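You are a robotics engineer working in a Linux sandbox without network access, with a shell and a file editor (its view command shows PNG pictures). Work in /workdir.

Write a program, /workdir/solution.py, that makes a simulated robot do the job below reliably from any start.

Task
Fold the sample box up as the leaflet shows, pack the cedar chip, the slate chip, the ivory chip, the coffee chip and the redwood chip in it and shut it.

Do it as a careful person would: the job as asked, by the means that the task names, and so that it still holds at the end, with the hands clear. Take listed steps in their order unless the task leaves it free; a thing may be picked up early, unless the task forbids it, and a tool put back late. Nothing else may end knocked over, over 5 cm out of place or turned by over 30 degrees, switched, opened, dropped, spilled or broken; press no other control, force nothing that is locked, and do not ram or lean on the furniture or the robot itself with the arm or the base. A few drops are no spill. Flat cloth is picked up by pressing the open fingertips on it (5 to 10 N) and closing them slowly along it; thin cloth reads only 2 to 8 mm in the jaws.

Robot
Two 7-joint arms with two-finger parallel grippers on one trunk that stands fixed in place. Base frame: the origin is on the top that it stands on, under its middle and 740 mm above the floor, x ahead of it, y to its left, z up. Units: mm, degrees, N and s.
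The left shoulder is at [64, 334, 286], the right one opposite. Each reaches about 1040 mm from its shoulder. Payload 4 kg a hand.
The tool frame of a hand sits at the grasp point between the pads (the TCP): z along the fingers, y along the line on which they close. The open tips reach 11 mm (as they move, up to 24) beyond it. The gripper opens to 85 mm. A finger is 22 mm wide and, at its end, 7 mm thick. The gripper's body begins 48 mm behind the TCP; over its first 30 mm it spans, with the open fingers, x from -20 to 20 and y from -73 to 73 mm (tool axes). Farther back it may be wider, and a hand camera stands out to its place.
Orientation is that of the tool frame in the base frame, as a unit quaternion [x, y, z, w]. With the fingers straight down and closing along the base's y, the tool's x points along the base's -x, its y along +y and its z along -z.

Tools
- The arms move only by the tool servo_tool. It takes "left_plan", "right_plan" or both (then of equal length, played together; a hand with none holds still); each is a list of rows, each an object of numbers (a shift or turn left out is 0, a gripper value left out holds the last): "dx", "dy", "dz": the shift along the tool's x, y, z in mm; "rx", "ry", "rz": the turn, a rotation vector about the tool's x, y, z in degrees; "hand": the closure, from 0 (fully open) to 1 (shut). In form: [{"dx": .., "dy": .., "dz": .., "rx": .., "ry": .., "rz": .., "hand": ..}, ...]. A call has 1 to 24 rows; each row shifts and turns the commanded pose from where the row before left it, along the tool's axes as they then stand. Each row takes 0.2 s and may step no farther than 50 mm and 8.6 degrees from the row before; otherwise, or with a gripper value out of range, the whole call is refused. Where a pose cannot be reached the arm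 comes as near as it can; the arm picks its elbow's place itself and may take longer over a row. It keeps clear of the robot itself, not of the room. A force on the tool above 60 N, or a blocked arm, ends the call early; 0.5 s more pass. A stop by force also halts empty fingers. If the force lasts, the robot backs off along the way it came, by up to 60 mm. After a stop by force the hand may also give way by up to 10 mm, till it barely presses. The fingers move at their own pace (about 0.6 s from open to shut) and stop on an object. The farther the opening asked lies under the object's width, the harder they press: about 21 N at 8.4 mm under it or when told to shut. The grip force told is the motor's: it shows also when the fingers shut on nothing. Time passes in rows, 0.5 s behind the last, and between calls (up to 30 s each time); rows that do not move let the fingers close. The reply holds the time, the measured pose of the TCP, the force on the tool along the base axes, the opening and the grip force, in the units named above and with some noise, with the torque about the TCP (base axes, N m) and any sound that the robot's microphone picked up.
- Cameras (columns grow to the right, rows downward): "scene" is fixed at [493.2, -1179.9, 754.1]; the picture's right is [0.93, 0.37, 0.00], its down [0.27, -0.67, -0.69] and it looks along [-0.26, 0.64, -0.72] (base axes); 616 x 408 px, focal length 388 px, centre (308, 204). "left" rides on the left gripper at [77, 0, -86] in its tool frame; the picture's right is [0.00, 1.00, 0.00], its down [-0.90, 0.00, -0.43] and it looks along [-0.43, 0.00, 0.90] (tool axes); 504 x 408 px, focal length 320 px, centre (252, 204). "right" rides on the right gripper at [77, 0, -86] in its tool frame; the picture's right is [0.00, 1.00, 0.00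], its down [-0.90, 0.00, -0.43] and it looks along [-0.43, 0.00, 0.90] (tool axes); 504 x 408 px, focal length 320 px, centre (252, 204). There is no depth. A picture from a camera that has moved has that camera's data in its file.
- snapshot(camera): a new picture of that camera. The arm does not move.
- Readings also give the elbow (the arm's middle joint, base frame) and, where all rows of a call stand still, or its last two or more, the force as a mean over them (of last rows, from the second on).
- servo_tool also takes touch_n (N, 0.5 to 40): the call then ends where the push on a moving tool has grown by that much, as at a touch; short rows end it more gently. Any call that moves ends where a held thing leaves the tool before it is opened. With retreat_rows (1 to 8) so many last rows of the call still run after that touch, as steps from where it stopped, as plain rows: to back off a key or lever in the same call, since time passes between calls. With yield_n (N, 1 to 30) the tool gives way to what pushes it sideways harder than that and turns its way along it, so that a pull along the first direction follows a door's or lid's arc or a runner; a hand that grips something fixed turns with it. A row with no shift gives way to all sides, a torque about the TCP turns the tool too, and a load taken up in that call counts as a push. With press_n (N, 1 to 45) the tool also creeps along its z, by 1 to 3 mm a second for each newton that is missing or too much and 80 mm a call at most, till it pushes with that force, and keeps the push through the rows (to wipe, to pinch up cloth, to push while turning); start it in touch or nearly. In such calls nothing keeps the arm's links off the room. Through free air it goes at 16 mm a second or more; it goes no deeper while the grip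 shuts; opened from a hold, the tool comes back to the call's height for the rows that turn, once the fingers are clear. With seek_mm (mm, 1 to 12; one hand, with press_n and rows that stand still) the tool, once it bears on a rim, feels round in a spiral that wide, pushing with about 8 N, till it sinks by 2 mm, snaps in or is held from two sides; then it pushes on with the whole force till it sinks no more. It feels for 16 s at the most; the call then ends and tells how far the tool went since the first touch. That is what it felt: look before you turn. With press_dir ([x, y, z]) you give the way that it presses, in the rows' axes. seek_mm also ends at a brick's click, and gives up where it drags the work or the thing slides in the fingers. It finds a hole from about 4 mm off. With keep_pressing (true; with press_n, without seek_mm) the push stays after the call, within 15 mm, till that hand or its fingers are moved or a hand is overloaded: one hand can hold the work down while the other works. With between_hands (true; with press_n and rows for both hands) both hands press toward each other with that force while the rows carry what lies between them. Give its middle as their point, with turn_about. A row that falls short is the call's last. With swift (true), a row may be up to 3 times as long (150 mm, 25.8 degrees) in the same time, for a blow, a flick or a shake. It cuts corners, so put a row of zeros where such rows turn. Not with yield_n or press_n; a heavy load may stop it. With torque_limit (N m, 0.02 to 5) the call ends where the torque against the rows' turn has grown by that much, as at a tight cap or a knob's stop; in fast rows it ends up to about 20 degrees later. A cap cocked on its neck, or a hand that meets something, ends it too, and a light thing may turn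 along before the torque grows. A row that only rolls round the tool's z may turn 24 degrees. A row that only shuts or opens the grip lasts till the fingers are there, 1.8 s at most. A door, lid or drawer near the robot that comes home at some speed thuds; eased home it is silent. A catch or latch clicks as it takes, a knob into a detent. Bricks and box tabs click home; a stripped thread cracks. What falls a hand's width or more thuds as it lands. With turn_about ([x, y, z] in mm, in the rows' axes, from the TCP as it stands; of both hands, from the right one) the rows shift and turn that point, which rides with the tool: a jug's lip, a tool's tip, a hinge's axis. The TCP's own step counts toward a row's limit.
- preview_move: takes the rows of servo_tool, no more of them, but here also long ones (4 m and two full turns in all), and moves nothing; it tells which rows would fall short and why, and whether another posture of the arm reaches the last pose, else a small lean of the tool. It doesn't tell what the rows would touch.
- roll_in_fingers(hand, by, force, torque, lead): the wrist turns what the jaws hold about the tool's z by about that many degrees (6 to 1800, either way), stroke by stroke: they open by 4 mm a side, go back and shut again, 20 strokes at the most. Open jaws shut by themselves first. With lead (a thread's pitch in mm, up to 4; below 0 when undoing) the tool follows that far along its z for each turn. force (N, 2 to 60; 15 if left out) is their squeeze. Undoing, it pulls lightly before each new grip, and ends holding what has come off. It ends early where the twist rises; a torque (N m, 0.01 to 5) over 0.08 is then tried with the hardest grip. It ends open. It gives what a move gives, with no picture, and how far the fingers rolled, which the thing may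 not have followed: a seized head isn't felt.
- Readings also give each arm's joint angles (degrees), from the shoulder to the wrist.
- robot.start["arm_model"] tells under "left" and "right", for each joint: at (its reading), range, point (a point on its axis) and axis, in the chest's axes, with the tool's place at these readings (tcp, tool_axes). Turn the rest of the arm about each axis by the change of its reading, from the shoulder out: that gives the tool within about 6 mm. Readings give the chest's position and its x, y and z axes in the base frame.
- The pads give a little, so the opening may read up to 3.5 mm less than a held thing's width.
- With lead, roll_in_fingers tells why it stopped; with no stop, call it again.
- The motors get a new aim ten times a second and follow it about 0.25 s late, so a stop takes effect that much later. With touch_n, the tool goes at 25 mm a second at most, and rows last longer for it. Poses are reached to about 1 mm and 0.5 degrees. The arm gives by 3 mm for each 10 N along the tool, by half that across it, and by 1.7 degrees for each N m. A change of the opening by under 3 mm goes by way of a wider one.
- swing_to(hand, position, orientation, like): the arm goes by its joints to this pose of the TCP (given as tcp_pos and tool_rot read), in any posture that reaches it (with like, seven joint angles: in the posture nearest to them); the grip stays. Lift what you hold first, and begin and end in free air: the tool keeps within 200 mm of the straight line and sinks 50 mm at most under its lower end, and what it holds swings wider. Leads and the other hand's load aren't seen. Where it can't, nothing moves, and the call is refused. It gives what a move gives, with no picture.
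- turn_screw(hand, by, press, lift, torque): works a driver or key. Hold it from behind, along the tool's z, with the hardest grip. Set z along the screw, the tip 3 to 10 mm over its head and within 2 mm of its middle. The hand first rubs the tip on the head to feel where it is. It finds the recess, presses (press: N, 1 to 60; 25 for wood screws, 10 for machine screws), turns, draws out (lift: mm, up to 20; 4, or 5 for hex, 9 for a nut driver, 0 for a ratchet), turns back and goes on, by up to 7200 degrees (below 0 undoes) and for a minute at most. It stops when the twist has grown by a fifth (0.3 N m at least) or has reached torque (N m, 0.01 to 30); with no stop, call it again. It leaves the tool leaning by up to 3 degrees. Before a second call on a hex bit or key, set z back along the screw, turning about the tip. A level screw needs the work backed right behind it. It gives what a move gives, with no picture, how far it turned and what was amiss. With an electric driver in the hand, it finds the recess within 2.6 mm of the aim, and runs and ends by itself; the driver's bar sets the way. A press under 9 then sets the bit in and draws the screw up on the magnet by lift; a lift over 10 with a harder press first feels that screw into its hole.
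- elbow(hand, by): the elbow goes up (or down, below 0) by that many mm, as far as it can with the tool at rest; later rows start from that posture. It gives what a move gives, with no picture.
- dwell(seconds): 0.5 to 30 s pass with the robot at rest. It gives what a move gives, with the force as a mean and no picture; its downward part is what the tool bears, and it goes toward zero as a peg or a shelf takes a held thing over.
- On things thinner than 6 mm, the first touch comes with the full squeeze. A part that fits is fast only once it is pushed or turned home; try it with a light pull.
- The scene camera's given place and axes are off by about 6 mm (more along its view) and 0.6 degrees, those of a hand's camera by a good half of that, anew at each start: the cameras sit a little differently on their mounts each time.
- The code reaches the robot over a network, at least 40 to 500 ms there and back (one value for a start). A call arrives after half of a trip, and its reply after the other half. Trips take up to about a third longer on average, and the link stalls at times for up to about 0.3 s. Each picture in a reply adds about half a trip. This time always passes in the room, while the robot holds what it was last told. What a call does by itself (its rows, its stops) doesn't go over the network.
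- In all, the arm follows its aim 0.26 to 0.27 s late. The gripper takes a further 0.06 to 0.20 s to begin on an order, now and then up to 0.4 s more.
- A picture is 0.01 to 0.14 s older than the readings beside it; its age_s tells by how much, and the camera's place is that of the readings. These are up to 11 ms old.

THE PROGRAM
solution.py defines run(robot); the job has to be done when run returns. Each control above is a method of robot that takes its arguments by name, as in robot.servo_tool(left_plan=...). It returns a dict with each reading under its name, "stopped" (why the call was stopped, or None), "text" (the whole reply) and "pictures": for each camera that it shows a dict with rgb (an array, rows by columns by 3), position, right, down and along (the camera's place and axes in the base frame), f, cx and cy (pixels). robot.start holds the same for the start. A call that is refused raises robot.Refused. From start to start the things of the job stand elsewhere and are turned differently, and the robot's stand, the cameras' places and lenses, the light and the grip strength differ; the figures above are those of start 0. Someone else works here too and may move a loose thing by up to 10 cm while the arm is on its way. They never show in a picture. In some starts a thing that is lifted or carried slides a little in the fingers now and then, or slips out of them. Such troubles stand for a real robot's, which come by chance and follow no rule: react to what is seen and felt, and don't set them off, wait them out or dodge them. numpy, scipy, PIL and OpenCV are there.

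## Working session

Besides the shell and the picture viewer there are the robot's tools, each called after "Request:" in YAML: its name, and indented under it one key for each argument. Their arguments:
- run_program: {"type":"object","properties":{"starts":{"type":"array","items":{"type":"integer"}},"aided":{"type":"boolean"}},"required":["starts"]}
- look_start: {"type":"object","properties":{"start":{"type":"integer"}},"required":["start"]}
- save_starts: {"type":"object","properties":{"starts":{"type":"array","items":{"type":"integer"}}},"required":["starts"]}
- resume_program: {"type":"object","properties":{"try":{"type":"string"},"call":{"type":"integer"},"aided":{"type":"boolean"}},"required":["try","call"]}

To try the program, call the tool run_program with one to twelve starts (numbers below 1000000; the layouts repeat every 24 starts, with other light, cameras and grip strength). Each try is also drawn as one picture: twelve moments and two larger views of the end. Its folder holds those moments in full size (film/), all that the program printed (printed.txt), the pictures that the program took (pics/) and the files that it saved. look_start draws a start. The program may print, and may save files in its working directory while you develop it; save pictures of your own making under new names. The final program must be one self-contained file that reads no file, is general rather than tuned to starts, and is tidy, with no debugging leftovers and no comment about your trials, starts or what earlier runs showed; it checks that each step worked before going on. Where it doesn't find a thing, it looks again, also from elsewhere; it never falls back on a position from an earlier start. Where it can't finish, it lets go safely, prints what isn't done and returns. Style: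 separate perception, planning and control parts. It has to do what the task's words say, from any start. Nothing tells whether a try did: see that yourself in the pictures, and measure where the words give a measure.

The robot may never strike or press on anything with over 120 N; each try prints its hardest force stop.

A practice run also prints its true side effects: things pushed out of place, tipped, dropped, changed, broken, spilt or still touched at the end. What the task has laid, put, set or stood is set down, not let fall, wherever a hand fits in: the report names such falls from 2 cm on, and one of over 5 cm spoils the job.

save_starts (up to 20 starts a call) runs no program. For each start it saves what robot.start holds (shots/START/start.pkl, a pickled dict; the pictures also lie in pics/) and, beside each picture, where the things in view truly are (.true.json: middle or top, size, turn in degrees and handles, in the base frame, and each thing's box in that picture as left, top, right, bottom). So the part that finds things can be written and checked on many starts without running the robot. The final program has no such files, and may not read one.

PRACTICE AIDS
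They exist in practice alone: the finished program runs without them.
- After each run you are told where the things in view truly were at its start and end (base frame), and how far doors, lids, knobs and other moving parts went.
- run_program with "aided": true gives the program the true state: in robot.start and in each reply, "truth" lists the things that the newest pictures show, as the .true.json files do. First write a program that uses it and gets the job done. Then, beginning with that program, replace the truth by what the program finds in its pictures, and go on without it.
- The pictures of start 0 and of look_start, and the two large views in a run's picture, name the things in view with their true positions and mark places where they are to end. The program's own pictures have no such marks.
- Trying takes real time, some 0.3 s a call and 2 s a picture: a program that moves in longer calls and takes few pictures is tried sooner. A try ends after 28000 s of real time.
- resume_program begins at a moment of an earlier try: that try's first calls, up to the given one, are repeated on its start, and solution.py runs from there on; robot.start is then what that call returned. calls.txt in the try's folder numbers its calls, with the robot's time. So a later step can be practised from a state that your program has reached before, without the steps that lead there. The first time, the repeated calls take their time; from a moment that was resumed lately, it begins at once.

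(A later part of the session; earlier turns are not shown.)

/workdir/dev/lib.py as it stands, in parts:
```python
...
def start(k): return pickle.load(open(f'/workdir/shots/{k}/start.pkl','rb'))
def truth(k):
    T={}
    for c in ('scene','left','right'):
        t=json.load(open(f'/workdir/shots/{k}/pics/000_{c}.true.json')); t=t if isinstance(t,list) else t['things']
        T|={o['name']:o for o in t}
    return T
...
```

View /workdir/pics/a.png

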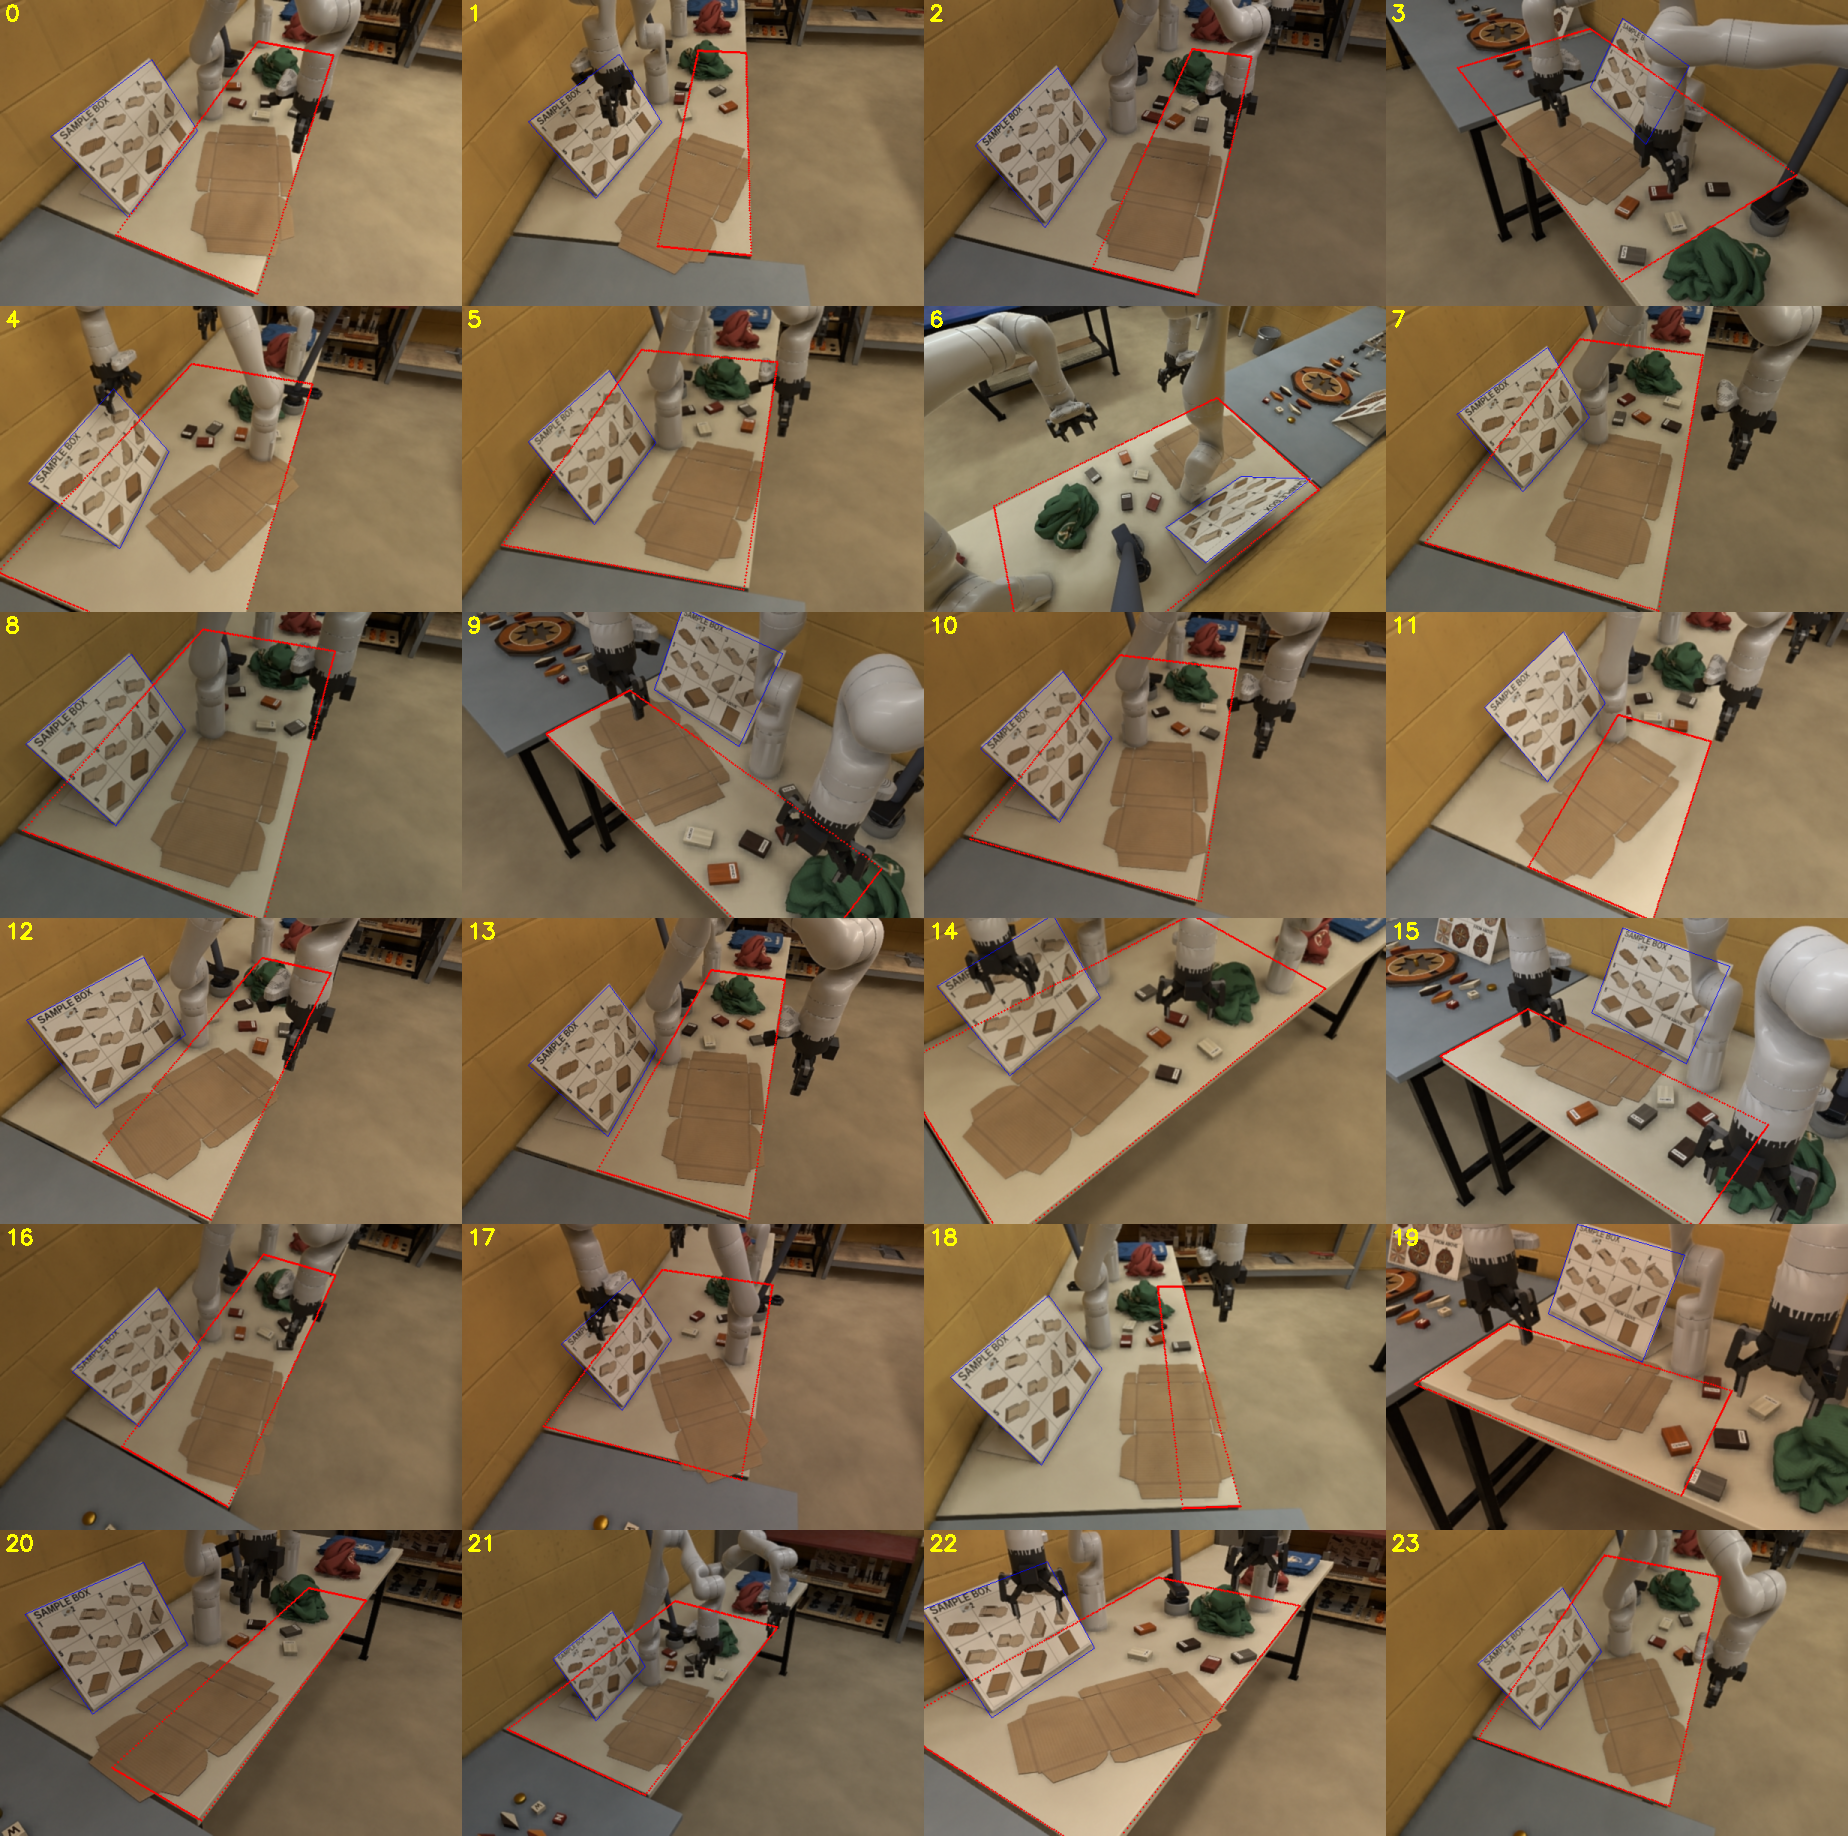

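```bash
cd /workdir; cat > /tmp/t.py <<'E'
exec(open('/workdir/dev/lib.py').read())
for k in range(24):
    s=start(k); T=truth(k); b=T['sample box']
    print(k,'box',b['centre'][:2],b['yaw'],'L',s['left_tcp_pos'],'R',s['right_tcp_pos'],'chips',[tuple(int(x) for x in v['centre'][:2]) for n,v in T.items() if 'chip' in n],[(n,v.get('centre'),v.get('yaw')) for n,v in T.items() if 'chip' not in n and 'sample' not in n])
E
python /tmp/t.py | sed 's/\.0//g'
```

```text
0 box [281, -527] -162 L [452.8, -79.6, 341.7] R [450.6, -602.5, 240.1] chips [(75, -124), (378, -195), (256, -277), (243, -176), (136, -235)] []
1 box [275, -756] 161 L [537.4, -81, 311.6] R [67.1, -804.9, 293.1] chips [(368, -376), (316, -260), (189, -441), (156, -239), (153, -333)] [('leaflet', [-64, -649, 133], 72), ('green t-shirt', [242, -46, 41], None)]
2 box [285, -547] -179 L [536.3, -86.7, 275.3] R [461, -594.9, 253.5] chips [(235, -258), (335, -249), (273, -144), (152, -151), (144, -254)] []
3 box [289, -526] -165 L [369.2, -72.9, 341.7] R [410.4, -474, 269.1] chips [(304, -269), (390, -124), (224, -144), (31, -172), (185, -259)] [('green t-shirt', [242, 54, 41], None)]
4 box [141, 637] 155 L [480, 528.7, 271.6] R [371.6, 58.9, 323] chips [(166, 257), (284, 257), (44, 221), (376, 313), (287, 351)] [('leaflet', [480, 654, 133], -81), ('green t-shirt', [158, 46, 41], None)]
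5 box [239, -503] 173 L [543, -12, 302.7] R [435.8, -561.2, 296.1] chips [(328, -184), (313, -76), (167, -237), (74, -126), (181, -86)] []
6 box [204, -469] 179 L [374, -42, 282] R [416.2, -468.9, 262.3] chips [(364, -170), (360, -3), (244, -188), (167, -73), (103, -168)] [('green t-shirt', [242, 154, 41], None)]
7 box [201, -491] 180 L [541.3, -46.1, 318] R [500.1, -564.4, 278.7] chips [(202, -180), (118, -212), (308, -50), (327, -200), (114, -84)] []
8 box [198, -501] -177 L [375.9, -10.8, 251.4] R [402.1, -512.7, 290.2] chips [(219, -113), (337, -223), (236, -248), (70, -91), (34, -206)] [('green t-shirt', [192, 104, 41], None)]
9 box [271, -547] 163 L [375.7, -20.6, 271.2] R [398.9, -483.8, 335.7] chips [(398, -181), (97, -204), (371, -291), (284, -180), (192, -137)] [('green t-shirt', [242, 54, 41], None)]
10 box [207, -497] -169 L [453.1, -78.8, 341.6] R [474.6, -550.5, 263.2] chips [(214, -222), (334, -216), (301, -40), (103, -129)] [('green t-shirt', [192, 104, 41], None)]
11 box [159, -533] 162 L [540.6, -55.6, 298] R [415.2, -445.1, 294.4] chips [(269, -210), (262, -65), (170, -206), (99, -120), (67, -229)] []
12 box [233, -523] 157 L [452.6, -81.1, 280.2] R [469.2, -576.3, 316.8] chips [(290, -267), (339, -144), (48, -206), (133, -61), (202, -183)] [('green t-shirt', [192, 104, 41], None)]
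13 box [278, -432] -169 L [542.9, -20.8, 289.1] R [490.4, -570.6, 262.1] chips [(312, -31), (384, -128), (188, -202), (84, -143), (197, -37)] []
14 box [506, -317] -127 L [542.7, -19.5, 305.1] R [510.9, -426.1, 326.3] chips [(345, -90), (134, -145), (385, 70), (491, -56), (259, -35)] [('leaflet', [281, -500, 133], 149)]
15 box [158, -625] -172 L [541.5, -43.8, 294.3] R [413.5, -576.5, 267.3] chips [(369, -511), (281, -382), (182, -377), (313, -238), (180, -265)] [('green t-shirt', [242, -46, 41], None)]
16 box [304, -552] -169 L [452.2, -83.9, 319.3] R [439.7, -468.6, 341.3] chips [(177, -273), (383, -248), (282, -222), (343, -133), (103, -166)] [('green t-shirt', [242, 54, 41], None)]
17 box [171, 545] 33 L [429.5, 615, 308.6] R [372.3, 53.6, 312.2] chips [(132, 233), (5, 139), (285, 213), (147, 70), (281, 84)] [('leaflet', [490, 461, 133], -96), ('green t-shirt', [158, -154, 41], None)]
18 box [318, -671] 179 L [543.4, -8, 288.2] R [450.5, -602.6, 281] chips [(283, -331), (381, -377), (174, -216), (296, -231), (164, -332)] []
19 box [254, -521] -175 L [452.4, -81.7, 281.7] R [475.8, -544.6, 266.1] chips [(336, -250), (414, -157), (133, -109), (274, -149), (122, -242)] [('green t-shirt', [242, 54, 41], None)]
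20 box [261, -619] 175 L [543.4, -3.5, 331.4] R [387.2, -584.7, 331.9] chips [(169, -301), (299, -144), (344, -253), (168, -168)] [('green t-shirt', [242, 54, 41], None)]
21 box [236, -461] -177 L [536.1, -88, 272] R [426.5, -498.4, 298.2] chips [(88, -191), (150, -90), (332, -144), (188, -193), (24, -101)] []
22 box [581, -249] -167 L [542.4, 33.8, 298.9] R [492.1, -477.4, 263.1] chips [(143, -159), (407, 106), (317, -210), (295, -42), (429, -11)] [('leaflet', [290, -567, 133], 137)]
23 box [165, -532] -146 L [543.1, -14.5, 304.8] R [421.5, -623.4, 261.4] chips [(316, -271), (286, -63), (206, -120), (198, -242)] []
```

```bash
cd /workdir; for f in j1 j2 g1 g2 g3 m2; do echo "== $f"; cat dev/$f.py | cut -c1-330; done; cat runs/050_start2/printed.txt | cut -c1-250 | tail -20; ls runs/050_start2; ls -d runs/* | tr '\n' ' '
```

```text
== j1
import pickle,numpy as np
from scipy.spatial.transform import Rotation as Ro
np.set_printoptions(suppress=True,precision=2,linewidth=200)
M,chest,log=pickle.load(open('runs/065_start2/log.pkl','rb')); m=M['right']; chest=np.array(chest)
P=np.array(m['point']); A=np.array(m['axis']); A/=np.linalg.norm(A,axis=1)[:,None]; at=np.array(m['at'])
def fk(q):
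    R=np.eye(3); t=np.zeros(3); ax=[];pt=[]
    for i in range(7):
        ax.append(R@A[i]); pt.append(R@P[i]+t); Q=Ro.from_rotvec(A[i]*np.radians(q[i]-at[i])).as_matrix()
        t=t+R@(P[i]-Q@P[i]); R=R@Q
    p=R@m['tcp']+t; ax=np.array(ax); pt=np.array(pt)
    J=np.vstack([np.cross(ax,p-pt).T/1000,ax.T])
    return p+chest,R@np.array(m['tool_axes']).T,J,pt+chest
def sim(q0,q1,rows,W=np.ones(7),lam=1e-4,wr=1):
    q=np.array(q0,float); p,R,_,_=fk(q)
    for r in rows:
        p=p+R@[r.get(k,0) for k in('dx','dy','dz')]; R=R@Ro.from_rotvec([r.get(k,0) for k in('rx','ry','rz')],degrees=True).as_matrix()
        for it in range(4):
            a,B,J,_=fk(q); e=np.r_[(p-a)/1000,Ro.from_matrix(R@B.T).as_rotvec()]*(0.5 if it==0 else 1)
            Jw=J*W; q+=np.degrees(W*(Jw.T@np.linalg.solve(Jw@Jw.T+lam*np.eye(6),e)))
    return q
if __name__=='__main__':
  for tag,q0,rows,q1,p,quat,el,txt in log[:70]:
    q0=np.array(q0);q1=np.array(q1); n=np.linalg.svd(fk(q1)[2])[2][-1]; n*=np.sign(n[2])
    if tag=='rows': q=sim(q0,q1,rows); print(len(rows),q1,'null err %.1f'%((q1-q)@n),'rest %.1f'%np.linalg.norm((q1-q)-n*((q1-q)@n)),n)
    else: print(tag,q1,'d',q1-q0)
== j2
import sys; sys.path.insert(0,'dev'); exec(open('dev/off.py').read())
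D=dev(2); rng=np.random.default_rng(0)
for h in HANDS:
  a=D.P.arms[h]
  for k in range(3):
    p,R=a.decode(np.array([[rng.uniform(-50,50),rng.uniform(300,560),200,*rng.normal(size=2)*22,rng.uniform(-90,90)]])); q=a.joints((p[0],R[0])); P,RR,_,el=a.forward(q)
    print(h,q,P-p[0],Rotation.from_matrix(RR.T@R[0]).as_rotvec(degrees=True),el-a.posture(p[0],R[0])[0])
== g1
def lift(D,h,name,along,push,steps,L=48,pitch=0,side=False):
    H=D.H; g=other(h)
    at,e,n=spot(D,name,along); c=[]; a,b=(11,7) if side else (7,11)
    for pitch in (pitch,-pitch):
      for flip in (1,-1):
        R=turn(e,pitch)@tool_frame(-n,flip*(np.cross(e,n) if side else e))
        def pose(x,z,R=R): return at+e*(x+a)+n*(z-1.5+b*abs(sind(pitch)))-R[:,2]*tip_reach(0),R
        c.append((0,[pose(L+5,70),pose(L+5,0),pose(L-20,30)],pose))
    poses,pose=D.best(h,c,0,without=[k for k in NET if k==name or NET[k][0]==name])
    g0=H.pose(g)[0]
    D.travel(h,poses[0],0); H.settle(h,pose(L+5,5))
    deep=16
    H.move(h,[pose(L+5,-3),pose(L-4,-3),pose(L-deep,-2)],step=4)
    for k in range(3):
        F=H.force(h); miss=push-F@e+0.4*max(F[2],0)
        if miss<1: break
        deep+=min(miss*1.4,10); H.move(h,[pose(L-deep,-2)],step=4)
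    D.look(h); D.say('in %d'%deep,h); print('   holder',H.force(g)@D.box.axes,(H.pose(g)[0]-g0)@D.box.axes)
    for t in steps:
        H.move(h,[pose(L*cosd(t)-deep-min(t/8,2),L*sind(t)-1)]*2,step=3)
        D.look(h); th=D.box.angles[name]; D.say(t,h); print('   slip',(H.pose(h)[0][2]-tip_reach(0)-(1.5+L*sind(th)-1.5*cosd(th))).round(1),'holder',H.force(g)@D.box.axes,(H.pose(g)[0]-g0)@D.box.axes)
        if H.force(h)@e<2: break
    H.move(h,[pose(L+10,30),pose(L+10,100)]); D.look(h); D.say('free',h)
def run(robot):
    D=Dev(robot); H=D.H; D.look()
    D.hold('left',0,20,24,w=0); D.look('left'); D.say('hold','left')
    lift(D,'right','right side',20,16,(14,24,34))
    lift(D,'right','left side',20,16,(14,34),pitch=10,side=True)
== g2
def run(robot):
    D=setup(robot); D.known|={'left lid wing':53,'right lid wing':57,'lid flap':96}; D.look('scene','right')
    carry(D,'right','left side',Box((325,-380),305)); D.look()
    precrease(D); D.look(); corner(D)
== g3
def run(robot):
    D=setup(robot); H=D.H; h='right'; b=D.box
    path,_=D.best(h,[(abs(pt),[(b.point([0,y,z])-R[:,2]*tip_reach(0),R) for y,z in ((-25,210),(-10,140),(-30,90),(-35,49))],(pt,roll)) for pt in (0,10,20) for roll in range(0,360,90) for R in [turn(np.cross(heading(bearing(b.origin-D.P.arms[h].foot)),UP),-pt)@tool_frame(-UP,heading(b.yaw+roll))]],0,without=NET,avoid=False)
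    park(D,other(h),path[0]); D.travel(h,path[0],0); H.move(h,path[1:3],step=10); D.look('scene',h); D.say('mid',h); H.move(h,path[3:],step=8); D.look('scene',h); D.say('down',h);dwell(D,15); D.look('scene',h); D.say('held',h)
    H.move(h,[lifted(H.aim[h],15)],step=5); H.move(h,[lifted(H.aim[h],150)]); D.look('scene',h); D.say('free',h)
    for k in range(3): dwell(D,30); D.look('scene',h); D.say('later',h)
== m2
import sys; sys.path.insert(0,'dev'); exec(open('dev/off.py').read())
D=dev(2)
A={'left side':88,'right side':88,'left front ear':90,'right front ear':90,'left back ear':88,'right back ear':88,'front wall':90,'wall top':90,'inner wall':90,'back wall':24,'left lid wing':55,'right lid wing':55,'lid flap':97}
for p in ((330,-330,270),(330,-250,270),(330,-330,300),(330,-400,310),(330,-330,240),(300,-450,320),(250,-500,330),(330,-330,90),(330,-400,120)):
    D.box=Box(p[:2],p[2],A); print(p,end=' ')
    precrease(D)
    D.box=D.box.folded({'back wall':52,'lid':18}); corner_plan(D)
time_s: 390.4
left_tcp_pos: [334.1, 658.7, 301.7]
left_tool_rot: [0.906, 0.422, 0.0, -0.001]
left_force: [1.3, 0.1, -0.7]
left_moment: [0.0, -0.01, -0.01]
left_width: 0.0
left_gripper_force: 35.3
left_joint angles: [-19.8, 19.6, 42.9, 88.2, -13.5, 77.5, 13.9]
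left_elbow: [194.7, 387.7, 679.8]
right_tcp_pos: [200.7, -619.1, 139.9]
right_tool_rot: [0.808, -0.589, 0.001, -0.001]
right_force: [-0.8, 0.1, 0.6]
right_moment: [0.0, -0.01, 0.0]
right_width: 0.1
right_gripper_force: 35.6
right_joint angles: [-67.1, 16.5, -3.3, 123.4, 1.4, 40.1, -9.3]
right_elbow: [102.8, -439.6, 690.6]
right joints allow a turn about the tool's z of: [250.0, -270.0]
chest position: [0.1, -0.0, 285.9]
chest axes: [[1.0, 0.0, 0.0], [0.0, 1.0, 0.0], [0.0, 0.0, 1.0]]
calls.txt
film
film.png
pics
printed.txt
solution.py
runs/003_start22 runs/004_start0 runs/005_start0 runs/006_start0 runs/007_start0 runs/008_start0 runs/009_start0 runs/010_start22 runs/011_start22 runs/012_start22 runs/013_start22 runs/014_start22 runs/015_start22 runs/016_start22 runs/017_start22 runs/018_start22 runs/019_start22 runs/020_start2 runs/021_start2 runs/022_start2 runs/023_start2 runs/024_start2 runs/025_start2 runs/026_start2 runs/027_start2 runs/028_start2 runs/029_start2 runs/030_start2 runs/031_start22 runs/032_start22 runs/033_start22 runs/034_start2 runs/035_start2 runs/036_start2 runs/037_start2 runs/038_start22 runs/039_start2 runs/040_start2 runs/041_start2 runs/042_start2 runs/043_start2 runs/044_start2 runs/045_start2 runs/046_start2 runs/047_start2 runs/048_start2 runs/049_start2 runs/050_start2 runs/051_start2 runs/052_start2 runs/053_start2 runs/054_start2 runs/055_start2 runs/056_start2 runs/057_start2 runs/058_start2 runs/059_start2 runs/060_start2 runs/061_start2 runs/062_start2 runs/063_start2 runs/064_start2 runs/065_start2 runs/066_start2 runs/067_start2 runs/068_start2 runs/069_start2 runs/070_start2 runs/071_start2 runs/072_start2 runs/073_start2 runs/074_start2 runs/075_start2 runs/076_start2 
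```

```bash
cd /workdir; for r in 049 053 054 068 074 076; do echo "== $r"; cat runs/${r}_start2/printed.txt | cut -c1-230 | grep -v '^      M' | tail -22; done
```

```text
== 049
 best right 26.0 (0, 0)
carried box [ 292. -593.    2.] -145.0 0 {'fw': 30, 'wt': 1, 'rs': 83, 'rfe': 88, 'rbe': -29, 'ls': 89, 'lfe': 88, 'lbe': -18} | r tip [-111.6   -4.   101.8] w 40.0 F [ 0.2  0.2 -0.3]
 best right 21.2 (0, 0)
carried box [ 277. -591.    2.] -72.0 0 {'fw': 30, 'wt': 1, 'rs': 90, 'rfe': 88, 'rbe': -29, 'ls': 88, 'lfe': 88, 'lbe': -18} | r tip [116.   -2.  100.8] w 40.0 F [-0.1 -0.1  0.2]
 pair 1.9 right [-50, -10, 1, -15] (-50.0, 70.0, 0, 35, -1)
hold box [ 279. -596.    2.] -72.0 0 {'fw': 29, 'wt': 1, 'rs': 90, 'rfe': 88, 'rbe': -29, 'ls': 88, 'lfe': 88, 'lbe': -18} | l tip [-54.3  67.1   8.6] w 0.0 F [-7.4 -0.  22.4]
92 box [ 283. -597.    2.] -72.0 0 {'fw': 64, 'wt': 30, 'iw': 15, 'rs': 90, 'rfe': 88, 'rbe': -29, 'ls': 88, 'lfe': 88, 'lbe': -18} | r tip [-49.8 -99.9  92.8] w 0.0 F [ 1.7 -2.   6.7]
over1 box [ 283. -598.    1.] -72.0 0 {'fw': 80, 'wt': 36, 'iw': 14, 'rs': 90, 'rfe': 88, 'rbe': -29, 'ls': 88, 'lfe': 89, 'lbe': -18} | r tip [-49.9 -71.2  87.2] w 0.0 F [-1.3 -1.1  6.2]
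over2 box [ 283. -598.    2.] -72.0 0 {'fw': 90, 'wt': 46, 'iw': 12, 'rs': 90, 'rfe': 88, 'rbe': -29, 'ls': 88, 'lfe': 89, 'lbe': -18} | r tip [-49.8 -58.5  72.8] w 0.0 F [ 0.9 -1.4  5.2]
over box [ 283. -598.    2.] -72.0 0 {'fw': 90, 'wt': 76, 'iw': 11, 'rs': 90, 'rfe': 88, 'rbe': -29, 'ls': 89, 'lfe': 89, 'lbe': -18} | r tip [-49.7 -52.1  54.7] w 0.0 F [ 0.6 -0.5  4.9]
spread box [ 283. -598.    2.] -72.0 0 {'fw': 84, 'wt': 85, 'iw': 9, 'rs': 90, 'rfe': 88, 'rbe': -29, 'ls': 88, 'lfe': 89, 'lbe': -18} | r tip [-50.1 -74.5  54.4] w 48.2 F [2.  0.5 3.2]
down1 box [ 283. -598.    1.] -72.0 0 {'fw': 85, 'wt': 92, 'iw': 21, 'rs': 90, 'rfe': 88, 'rbe': -29, 'ls': 90, 'lfe': 89, 'lbe': -18} | r tip [-50.2 -71.4  40.8] w 43.3 F [-0.1  1.4  6.3]
down box [ 283. -598.    2.] -72.0 0 {'fw': 90, 'wt': 98, 'iw': 46, 'rs': 90, 'rfe': 88, 'rbe': -29, 'ls': 90, 'lfe': 89, 'lbe': -18} | r tip [-49.7 -71.6  16.5] w 33.1 F [0.6 2.2 4.5]
shut1 box [ 283. -598.    1.] -72.0 0 {'fw': 89, 'wt': 89, 'iw': 73, 'rs': 90, 'rfe': 88, 'rbe': -29, 'ls': 90, 'lfe': 89, 'lbe': -18} | r tip [-49.6 -78.3  15. ] w 21.6 F [-1.3  7.8  9.7]
shut box [ 282. -598.    1.] -72.0 0 {'fw': 89, 'wt': 75, 'iw': 95, 'rs': 90, 'rfe': 88, 'rbe': -29, 'ls': 90, 'lfe': 89, 'lbe': -18} | r tip [-49.5 -80.9  15.7] w 15.7 F [-1.3  2.8 10.9]
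free box [ 282. -598.    2.] -72.0 0 {'fw': 90, 'wt': 78, 'iw': 100, 'rs': 90, 'rfe': 88, 'rbe': -29, 'ls': 90, 'lfe': 89, 'lbe': -18} | r tip [-51.3 -82.7  99. ] w 30.5 F [-0.3 -0.   0. ]
FRONT box [ 278. -593.    2.] -72.0 0 {'fw': 90, 'wt': 79, 'iw': 100, 'rs': 90, 'rfe': 88, 'rbe': -29, 'ls': 90, 'lfe': 89, 'lbe': -18}
== 053
grip box [ 233. -486.   16.] -157.0 6 {'fw': 89, 'wt': 84, 'iw': 95, 'bw': 17, 'lid': -2, 'rs': 90, 'rfe': 90, 'rbe': 88, 'rlw': 9, 'ls': 90, 'lfe': 90, 'lbe': 86, 'llw': 84} | r tip [136.8 228.5  56.6] w 8.8 F [ 0.2 -0.3  0. ]
flat box [ 248. -488.   27.] -157.0 15 {'fw': 89, 'wt': 84, 'iw': 95, 'bw': 17, 'lid': -3, 'rs': 90, 'rfe': 90, 'rbe': 88, 'rlw': 38, 'ls': 90, 'lfe': 90, 'lbe': 86, 'llw': 84} | r tip [136.3 229.7  28.5] w 7.7 F [1.  0.  0.8]
end box [ 236. -480.   24.] -151.0 15 {'fw': 89, 'wt': 84, 'iw': 95, 'bw': 17, 'lid': -2, 'rs': 90, 'rfe': 90, 'rbe': 88, 'rlw': 19, 'ls': 90, 'lfe': 90, 'lbe': 86, 'llw': 84} | r tip [136.1 230.7  20.2] w 0.0 F [ 1.1 -0.4 -0.2]
free box [ 234. -476.    2.] -150.0 0 {'fw': 89, 'wt': 84, 'iw': 95, 'bw': 17, 'lid': -2, 'rs': 90, 'rfe': 90, 'rbe': 88, 'rlw': 19, 'ls': 90, 'lfe': 90, 'lbe': 86, 'llw': 84} | r tip [164.9 219.9 132.8] w 24.9 F [ 0.6  1.3 -0.7]
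 crimp lid flap 8.401387447728098 -30 1
at box [ 234. -476.    2.] -150.0 0 {'fw': 89, 'wt': 84, 'iw': 95, 'bw': 17, 'lid': -2, 'rs': 90, 'rfe': 90, 'rbe': 88, 'rlw': 19, 'ls': 90, 'lfe': 90, 'lbe': 86, 'llw': 84} | r tip [  1.5 332.1  59.2] w 44.9 F [-0.2 -0.4 -0.3]
grip box [ 220. -473.    8.] -149.0 4 {'fw': 89, 'wt': 84, 'iw': 95, 'bw': 17, 'lid': 1, 'lf': 47, 'rs': 90, 'rfe': 90, 'rbe': 88, 'rlw': 19, 'ls': 90, 'lfe': 90, 'lbe': 86, 'llw': 84} | r tip [ -2.8 308.4  80.2] w 3.6 F [-0.2 -0.
flat box [ 228. -480.   27.] -149.0 17 {'fw': 89, 'wt': 84, 'iw': 95, 'bw': 17, 'lf': 89, 'rs': 90, 'rfe': 90, 'rbe': 88, 'rlw': 19, 'ls': 90, 'lfe': 90, 'lbe': 86, 'llw': 84} | r tip [  0.3 294.8  35.7] w 3.2 F [ 0.5 -0.4  1.6]
Traceback (most recent call last):
  File "solution.py", line 790, in run
    D.look(); crimp(D,'right',n)
              ~~~~~^^^^^^^^^^^^^
  File "solution.py", line 782, in crimp
    H.move(h,path[2:9],step=10); rep('grip'); H.move(h,path[9:11],step=15); rep('flat'); H.move(h,path[11:13],step=15); dwell(D,10); rep('end')
                                                                                         ~~~~~~^^^^^^^^^^^^^^^^^^^^^^^
  File "solution.py", line 407, in move
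    raise Trouble(f"the {hand} hand was stopped: {reply['stopped'] or reply['text'][:300]}")
<run_path>.Trouble: the right hand was stopped: stopped in row 7 (right hand): the arm was blocked (upper arm on something outside); the commanded pose is now the measured one
== 054
flat box [ 260. -502.   37.] -166.0 23 {'bw': 24, 'lid': -2, 'rlw': 75, 'llw': 79} | r tip [115.5 227.5  28. ] w 6.9 F [-0.2  1.1  0.2]
elbow right [ 266.5 -604.3  529.3] [ 339.4 -551.1  509.6] -> [ 295. -585.  525.] [-46.1, 55.0, 12.8, 82.3, 14.9, 68.0, -32.6]
end box [ 257. -506.   36.] -168.0 24 {'bw': 24, 'rlw': 137, 'llw': 79} | r tip [ 89.2 228.   18.5] w 4.6 F [-0.2  0.6 -0.6]
free box [ 240. -495.    2.] -165.0 0 {'bw': 24, 'lid': -2, 'rlw': 82, 'llw': 79} | r tip [110.5 211.6 147.3] w 25.1 F [-0.3  0.1  0.5]
 crimp lid flap -4.941226325612149 -30 1
at box [ 240. -495.    2.] -165.0 0 {'bw': 24, 'lid': -2, 'rlw': 82, 'llw': 79} | r tip [ -0.4 314.   78.4] w 44.8 F [ 0.  -0.3  0.8]
grip box [ 239. -490.    2.] -165.0 0 {'bw': 23, 'lf': 19, 'rlw': 82, 'llw': 79} | r tip [ -1.  297.7  99.1] w 8.3 F [0.7 1.4 1.6]
flat box [ 240. -496.   34.] -165.0 22 {'bw': 23, 'lid': 1, 'lf': 76, 'rlw': 82, 'llw': 79} | r tip [ -0.5 296.9  28.6] w 8.2 F [-1.4 -0.   0.3]
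Traceback (most recent call last):
  File "solution.py", line 812, in run
    D.look(); crimp(D,'right',n)
              ~~~~~^^^^^^^^^^^^^
  File "solution.py", line 806, in crimp
    H.move(h,path[2:9],step=10); rep('grip'); H.move(h,path[9:11],step=15); rep('flat'); H.move(h,path[11:13],step=15); dwell(D,10); rep('end')
                                                                                         ~~~~~~^^^^^^^^^^^^^^^^^^^^^^^
  File "solution.py", line 421, in move
    raise Trouble(f"the {hand} hand was stopped: {reply['stopped'] or reply['text'][:300]}")
<run_path>.Trouble: the right hand was stopped: stopped in row 5 (right hand): the arm was blocked (upper arm on something outside); the commanded pose is now the measured one
== 068
free box [ 120. -532.    2.] -94.0 0 {'bw': 24, 'lid': -1, 'lf': 96, 'rlw': 57, 'llw': 53} | r tip [ 54.4 332.7 108.4] w 0.1 F [-0.1  0.1  0.2]
 best right -4.2 (50, -20)
gripped 2.6
moved 2.6
carried box [ 301. -495.    2.] -160.0 0 {'bw': 24, 'lid': -1, 'lf': 96, 'rlw': 57, 'llw': 53} | r tip [-111.5   46.6  103.7] w 39.9 F [ 0.   0.  -0.7]
cedar chip 15.061657847007965 right -25
elbow [78, 67] 5 60.8
elbow [79, 50] 9 58.5
elbow [73, 53] 3 54.8
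  at [ 1.  34.8 13. ] 0.0
redwood chip 15.860508775398316 left 30
elbow [76, 15] 4 81.9
  at [-53.  -18.8  13. ] 0.0
slate chip 12.992621995018474 right -20
elbow [76, 15] 24 50.5
  at [ 52.  -14.7  13. ] 0.0
coffee chip 13.440125998624815 right -20
elbow [76, 54] 2 51.9
  at [-53.3 -16.6  32. ] 0.0
ivory chip 9.451133035659474 right -10
  at [ 54.3 -14.4  32. ] 0.0
end box [ 305. -492.    2.] -161.0 0 {'bw': 24, 'lid': -1, 'lf': 96, 'rlw': 57, 'llw': 53}
== 074
free box [ 325. -380.    2.] -54.0 0 {'bw': 24, 'lid': 19, 'lf': 96, 'rlw': 57, 'llw': 53} | l tip [  3.5 246.2 202. ] w 0.1 F [ 0.5 -1.4  0.5]
     B [ 0.1  0.6 -0.1]
corner -23 left [(-1, 0, -1), (1, 0, 1)]
elbow [82, 61] 2 70.2
meet box [ 324. -379.    2.] -54.0 0 {'bw': 89, 'lid': 29, 'lf': 96, 'rlw': 57, 'llw': 53} | r tip [117.6  26.1 160.9] w 55.3 F [0.2 0.6 1.1]
     B [0.2 0.7 0.9]
1 box [ 325. -382.    2.] -53.0 0 {'bw': 88, 'lid': 30, 'lf': 96, 'rlw': 90, 'llw': 82} | r tip [ 87.4  26.2 160.6] w 55.6 F [ 4.6 -0.9  0.1]
     B [-5.8 -0.7  0.9]
3 box [ 319. -388.    2.] -53.0 0 {'bw': 88, 'lid': 42, 'lf': 96, 'rlw': 91, 'llw': 80} | r tip [ 86.   -0.1 137.3] w 56.5 F [ 4.7  2.1 11.9]
     B [-7.   1.5  8. ]
STOP stopped in row 3 (left hand): the held thing left the tool; the commanded pose is now the measured one 60.1 55.3 [367.7, -463.7, 145.3]
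6 box [ 318. -385.    2.] -53.0 0 {'bw': 88, 'lid': 48, 'lf': 96, 'rlw': 86, 'llw': 88} | r tip [ 86.4  -5.7 126.3] w 55.3 F [ 2.   0.7 -0.8]
     B [-3.8  0.2  1.8]
STOP stopped in row 3 (left hand): the held thing left the tool; the commanded pose is now the measured one 58.0 55.0 [369.5, -468.7, 144.9]
9 box [ 318. -385.    2.] -53.0 0 {'bw': 88, 'lid': 48, 'lf': 96, 'rlw': 86, 'llw': 85} | r tip [ 91.5  -7.2 125.8] w 55.0 F [0.1 0.  0.2]
     B [-0.7  0.  -0.7]
held box [ 318. -385.    2.] -53.0 0 {'bw': 88, 'lid': 48, 'lf': 96, 'rlw': 86, 'llw': 85} | r tip [ 91.7  -7.1 126. ] w 55.0 F [0.5 0.5 0.8]
     B [-0.4  0.  -0.3]
free box [ 318. -385.    2.] -53.0 0 {'bw': 88, 'lid': 48, 'lf': 96, 'rlw': 86, 'llw': 85} | r tip [ 79.7  -7.  245. ] w 55.0 F [-0.8 -0.4 -0.9]
     B [ 0.3 -0.1  0.3]
later box [ 318. -385.    2.] -53.0 0 {'bw': 88, 'lid': 48, 'lf': 96, 'rlw': 86, 'llw': 85} | r tip [ 79.7  -7.  245. ] w 55.0 F [ 0.9 -0.6 -0.4]
     B [0.6 0.9 0.2]
== 076
 best right 14.8 (10, 0)
mid box [ 318. -385.    2.] -53.0 0 {'bw': 90, 'lid': 71, 'lf': 96, 'rlw': 87, 'llw': 87} | r tip [ -0.1 -29.9  92.6] w 0.0 F [1.  0.3 0.7]
elbow [77, 47] 6 43.6
down box [ 318. -385.    2.] -53.0 0 {'bw': 90, 'lid': 90, 'lf': 96, 'rlw': 88, 'llw': 88} | r tip [ -0.6 -34.3  51.7] w 0.0 F [0.1 1.5 4.6]
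held box [ 318. -385.    2.] -53.0 0 {'bw': 90, 'lid': 90, 'lf': 96, 'rlw': 88, 'llw': 88} | r tip [ -1.  -35.1  51.2] w 0.0 F [1.3 0.1 1.7]
free box [ 318. -385.    2.] -53.0 0 {'bw': 90, 'lid': 90, 'lf': 96, 'rlw': 88, 'llw': 88} | r tip [ -2.9 -35.5 213.6] w 0.0 F [-0.1  0.3 -0.3]
later box [ 318. -385.    2.] -53.0 0 {'bw': 90, 'lid': 90, 'lf': 96, 'rlw': 88, 'llw': 88} | r tip [ -2.9 -35.  213.6] w 0.0 F [-0.2 -0.4  0. ]
later box [ 318. -385.    2.] -53.0 0 {'bw': 90, 'lid': 90, 'lf': 96, 'rlw': 88, 'llw': 88} | r tip [ -2.9 -35.  213.6] w 0.0 F [ 0.3 -0.6  0.5]
later box [ 318. -385.    2.] -53.0 0 {'bw': 90, 'lid': 90, 'lf': 96, 'rlw': 88, 'llw': 88} | r tip [ -2.9 -35.  213.6] w 0.0 F [ 0.7  1.1 -0.7]
```

```bash
cd /workdir; tail -14 runs/050_start2/solution.py | cut -c1-400; head -8 runs/050_start2/printed.txt | cut -c1-260; tail -12 runs/068_start2/solution.py | cut -c1-400;  grep -v '^      M' runs/068_start2/printed.txt | head -24| cut -c1-200; head -6 runs/074_start2/printed.txt | cut -c1-200
```

```text
        H.move(h,part,step=10); rep(tag)
        if H.force(h)[2]>22: break
    H.move(h,[pose(-10.5-15,12,30)]*3*(tag=='shut')+[pose(-25.5,100,30)]); rep('free'); D.release(g)
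def dwell(D,t): D.H.note(D.robot.dwell(seconds=t))
def run(robot):
    D=Dev(robot); H=D.H; D.leaf=([-96,-612,133],87); D.look('scene','right','left'); h='right'
    def rep(tag): print(H.reading['text'][:160].replace('\n',' / ')); D.look('scene',h); D.say(tag,h); print(D.sounds, H.reading[h+'_gripper_force']); D.sounds=[]
    pose=stylus(D.box,'front wall',0,0,1)
    park(D,'left',pose(-25,80,30)[:2])
    D.travel(h,pose(-25.5,90,30)[:2],30); H.move(h,[pose(-25.5,9,30)],step=15); rep('down')
    H.move(h,[pose(-10.5-w/2,9,w) for w in (20,12,0,0,0,0,0)]); rep('shut'); dwell(D,3); rep('held')
    H.move(h,[pose(-25.5,9,30)]*3+[pose(-25.5,70,30)]); rep('open')
    H.move(h,[pose(-10.5,70,0)]*3+[pose(-10.5,55,0)]); H.press(h,-UP,15,rows=12); rep('press'); D.release(h); rep('free')
    print(H.reading['text'])
time_s: 371.4 / left_tcp_pos: [334.1, 659.6, 301.8] / left_tool_rot: [0.906, 0.422, 0.0, -0.001] / left_force: [0.0, 0.9, -0.6] / left_moment: [-0.02, -0.03, -0.02] / lef
down box [ 278. -593.    2.] -72.0 0 {'fw': 90, 'wt': 79, 'iw': 100, 'rs': 90, 'rbe': -29, 'ls': 90, 'lfe': 90, 'lbe': -18} | r tip [  2.3 -82.9   8.6] w 30.0 F [0.4 0.5 0.4]
[] 0.1
time_s: 374.7 / left_tcp_pos: [334.1, 659.6, 301.8] / left_tool_rot: [0.906, 0.422, 0.0, -0.001] / left_force: [0.2, 0.5, 0.6] / left_mean force: [-0.03, -0.04, 0.02] / l
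shut box [ 278. -592.    2.] -72.0 0 {'fw': 90, 'wt': 80, 'iw': 101, 'rs': 90, 'rbe': -29, 'ls': 90, 'lfe': 90, 'lbe': -18} | r tip [  2.3 -83.1   9.4] w 9.4 F [-0.3  0.2  0.9]
[] 44.9
time_s: 379.0 / left_tcp_pos: [334.1, 659.6, 301.8] / left_tool_rot: [0.906, 0.422, 0.0, -0.001] / left_force: [-0.2, 0.2, 1.2] / left_mean force: [0.01, 0.1, -0.05] / le
held box [ 278. -592.    2.] -72.0 0 {'fw': 90, 'wt': 80, 'iw': 101, 'rs': 90, 'rbe': -29, 'ls': 90, 'lfe': 90, 'lbe': -18} | r tip [  2.2 -83.1   9.4] w 9.4 F [-0.3  0.1 -1.1]
    path,_=D.best(h,[(abs(pt),[(b.point([0,-40,z])-R[:,2]*tip_reach(0),R) for z in (150,90,52)],(pt,roll)) for pt in (0,10,20) for roll in range(0,360,90) for R in [turn(np.cross(heading(bearing(b.origin-D.P.arms[h].foot)),UP),-pt)@tool_frame(-UP,heading(b.yaw+roll))]],0,without=NET)
    park(D,other(h),path[0]); D.travel(h,path[0],0); H.move(h,path[1:2]); H.move(h,path[2:],step=8,touch_n=10); dwell(D,10); D.look('scene',h); D.say('held',h)
    H.move(h,[lifted(H.aim[h],15)],step=5); H.move(h,[lifted(H.aim[h],150)]); D.look('scene',h); D.say('free',h); dwell(D,20); D.look('scene',h); D.say('later',h)
def run(robot):
    D=setup(robot); D.known={k:v for k,v in D.known.items() if 'lid' not in k}; D.look('scene','right')
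    for n in ('left lid wing','right lid wing'): D.look(); crimp(D,'right',n)
    carry(D,'right','right side',Box((190,-590),268)); D.look(); crimp(D,'right','lid flap')
    carry(D,'right','right side',Box((122,-535),266)); D.look(); flatten(D,'lid flap')
    carry(D,'right','left side',Box((300,-490),200))
    D.look()
    for n,s in zip(('cedar','redwood','slate','coffee','ivory'),SLOTS): pack(D,n+' chip',s)
    D.look(); D.say('end')
 crimp left lid wing 13.47093299910734 0 1
elbow [58, 30] 2 31.3
end box [ 241. -510.   38.] -165.0 24 {'bw': 24, 'llw': 93} | r tip [-110.9  228.    23. ] w 8.1 F [ 0.6 -0.3  0.9]
elbow [72, 43] 10 51.5
free box [ 251. -497.    2.] -166.0 0 {'bw': 26, 'lid': -2, 'llw': 53} | r tip [-145.4  186.3  136.5] w 34.9 F [-0.7 -0.6 -0.1]
 crimp right lid wing 22.917976123861806 15 -1
end box [ 263. -502.   35.] -168.0 23 {'bw': 24, 'lid': -1, 'rlw': 99, 'llw': 53} | r tip [102.6 229.5  24.8] w 5.9 F [ 0.  -0.4  0.6]
free box [ 247. -491.    2.] -165.0 0 {'bw': 24, 'lid': -2, 'rlw': 57, 'llw': 53} | r tip [144.4 211.6 142. ] w 34.8 F [-0.1  0.  -0.1]
 best right 18.2 (0, -20)
gripped 2.8
moved 2.8
carried box [ 190. -591.    2.] -92.0 0 {'bw': 24, 'lid': -2, 'rlw': 57, 'llw': 53} | r tip [112.2   0.  103.1] w 39.9 F [-0.4 -0.   0.2]
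 crimp lid flap 11.395839112367288 30 1
elbow [41, 41] 2 33.1
elbow [74, 45] 2 21.4
end box [ 194. -587.   35.] -93.0 23 {'bw': 24, 'lf': 100, 'rlw': 57, 'llw': 53} | r tip [ -1.2 287.3  28.2] w 6.6 F [-0.   0.5  0.5]
elbow [237, 75] 2 -18.2
elbow [171, 40] 15 20.1
free box [ 189. -590.    2.] -92.0 0 {'bw': 24, 'lid': -1, 'lf': 60, 'rlw': 57, 'llw': 53} | r tip [-34.7 287.5 164.3] w 34.9 F [0.3 0.9 0.2]
 best right 18.5 (0, -20)
elbow [73, 48] 4 60.5
gripped 2.7
moved 2.7
carried box [ 122. -535.    2.] -94.0 0 {'bw': 24, 'lid': -1, 'lf': 60, 'rlw': 57, 'llw': 53} | r tip [113.6   0.6 103.2] w 40.1 F [ 0.   0.  -0.9]
 best right 17.1 (0, -20)
gripped 2.9
moved 2.9
carried box [ 325. -380.    2.] -55.0 0 {'bw': 24, 'lid': -1, 'lf': 96, 'rlw': 57, 'llw': 53} | r tip [-110.3   -1.1  100.4] w 40.0 F [-0.1 -1.4  0. ]
precrease -16.0 left
elbow [78, 53] 5 56.9
```

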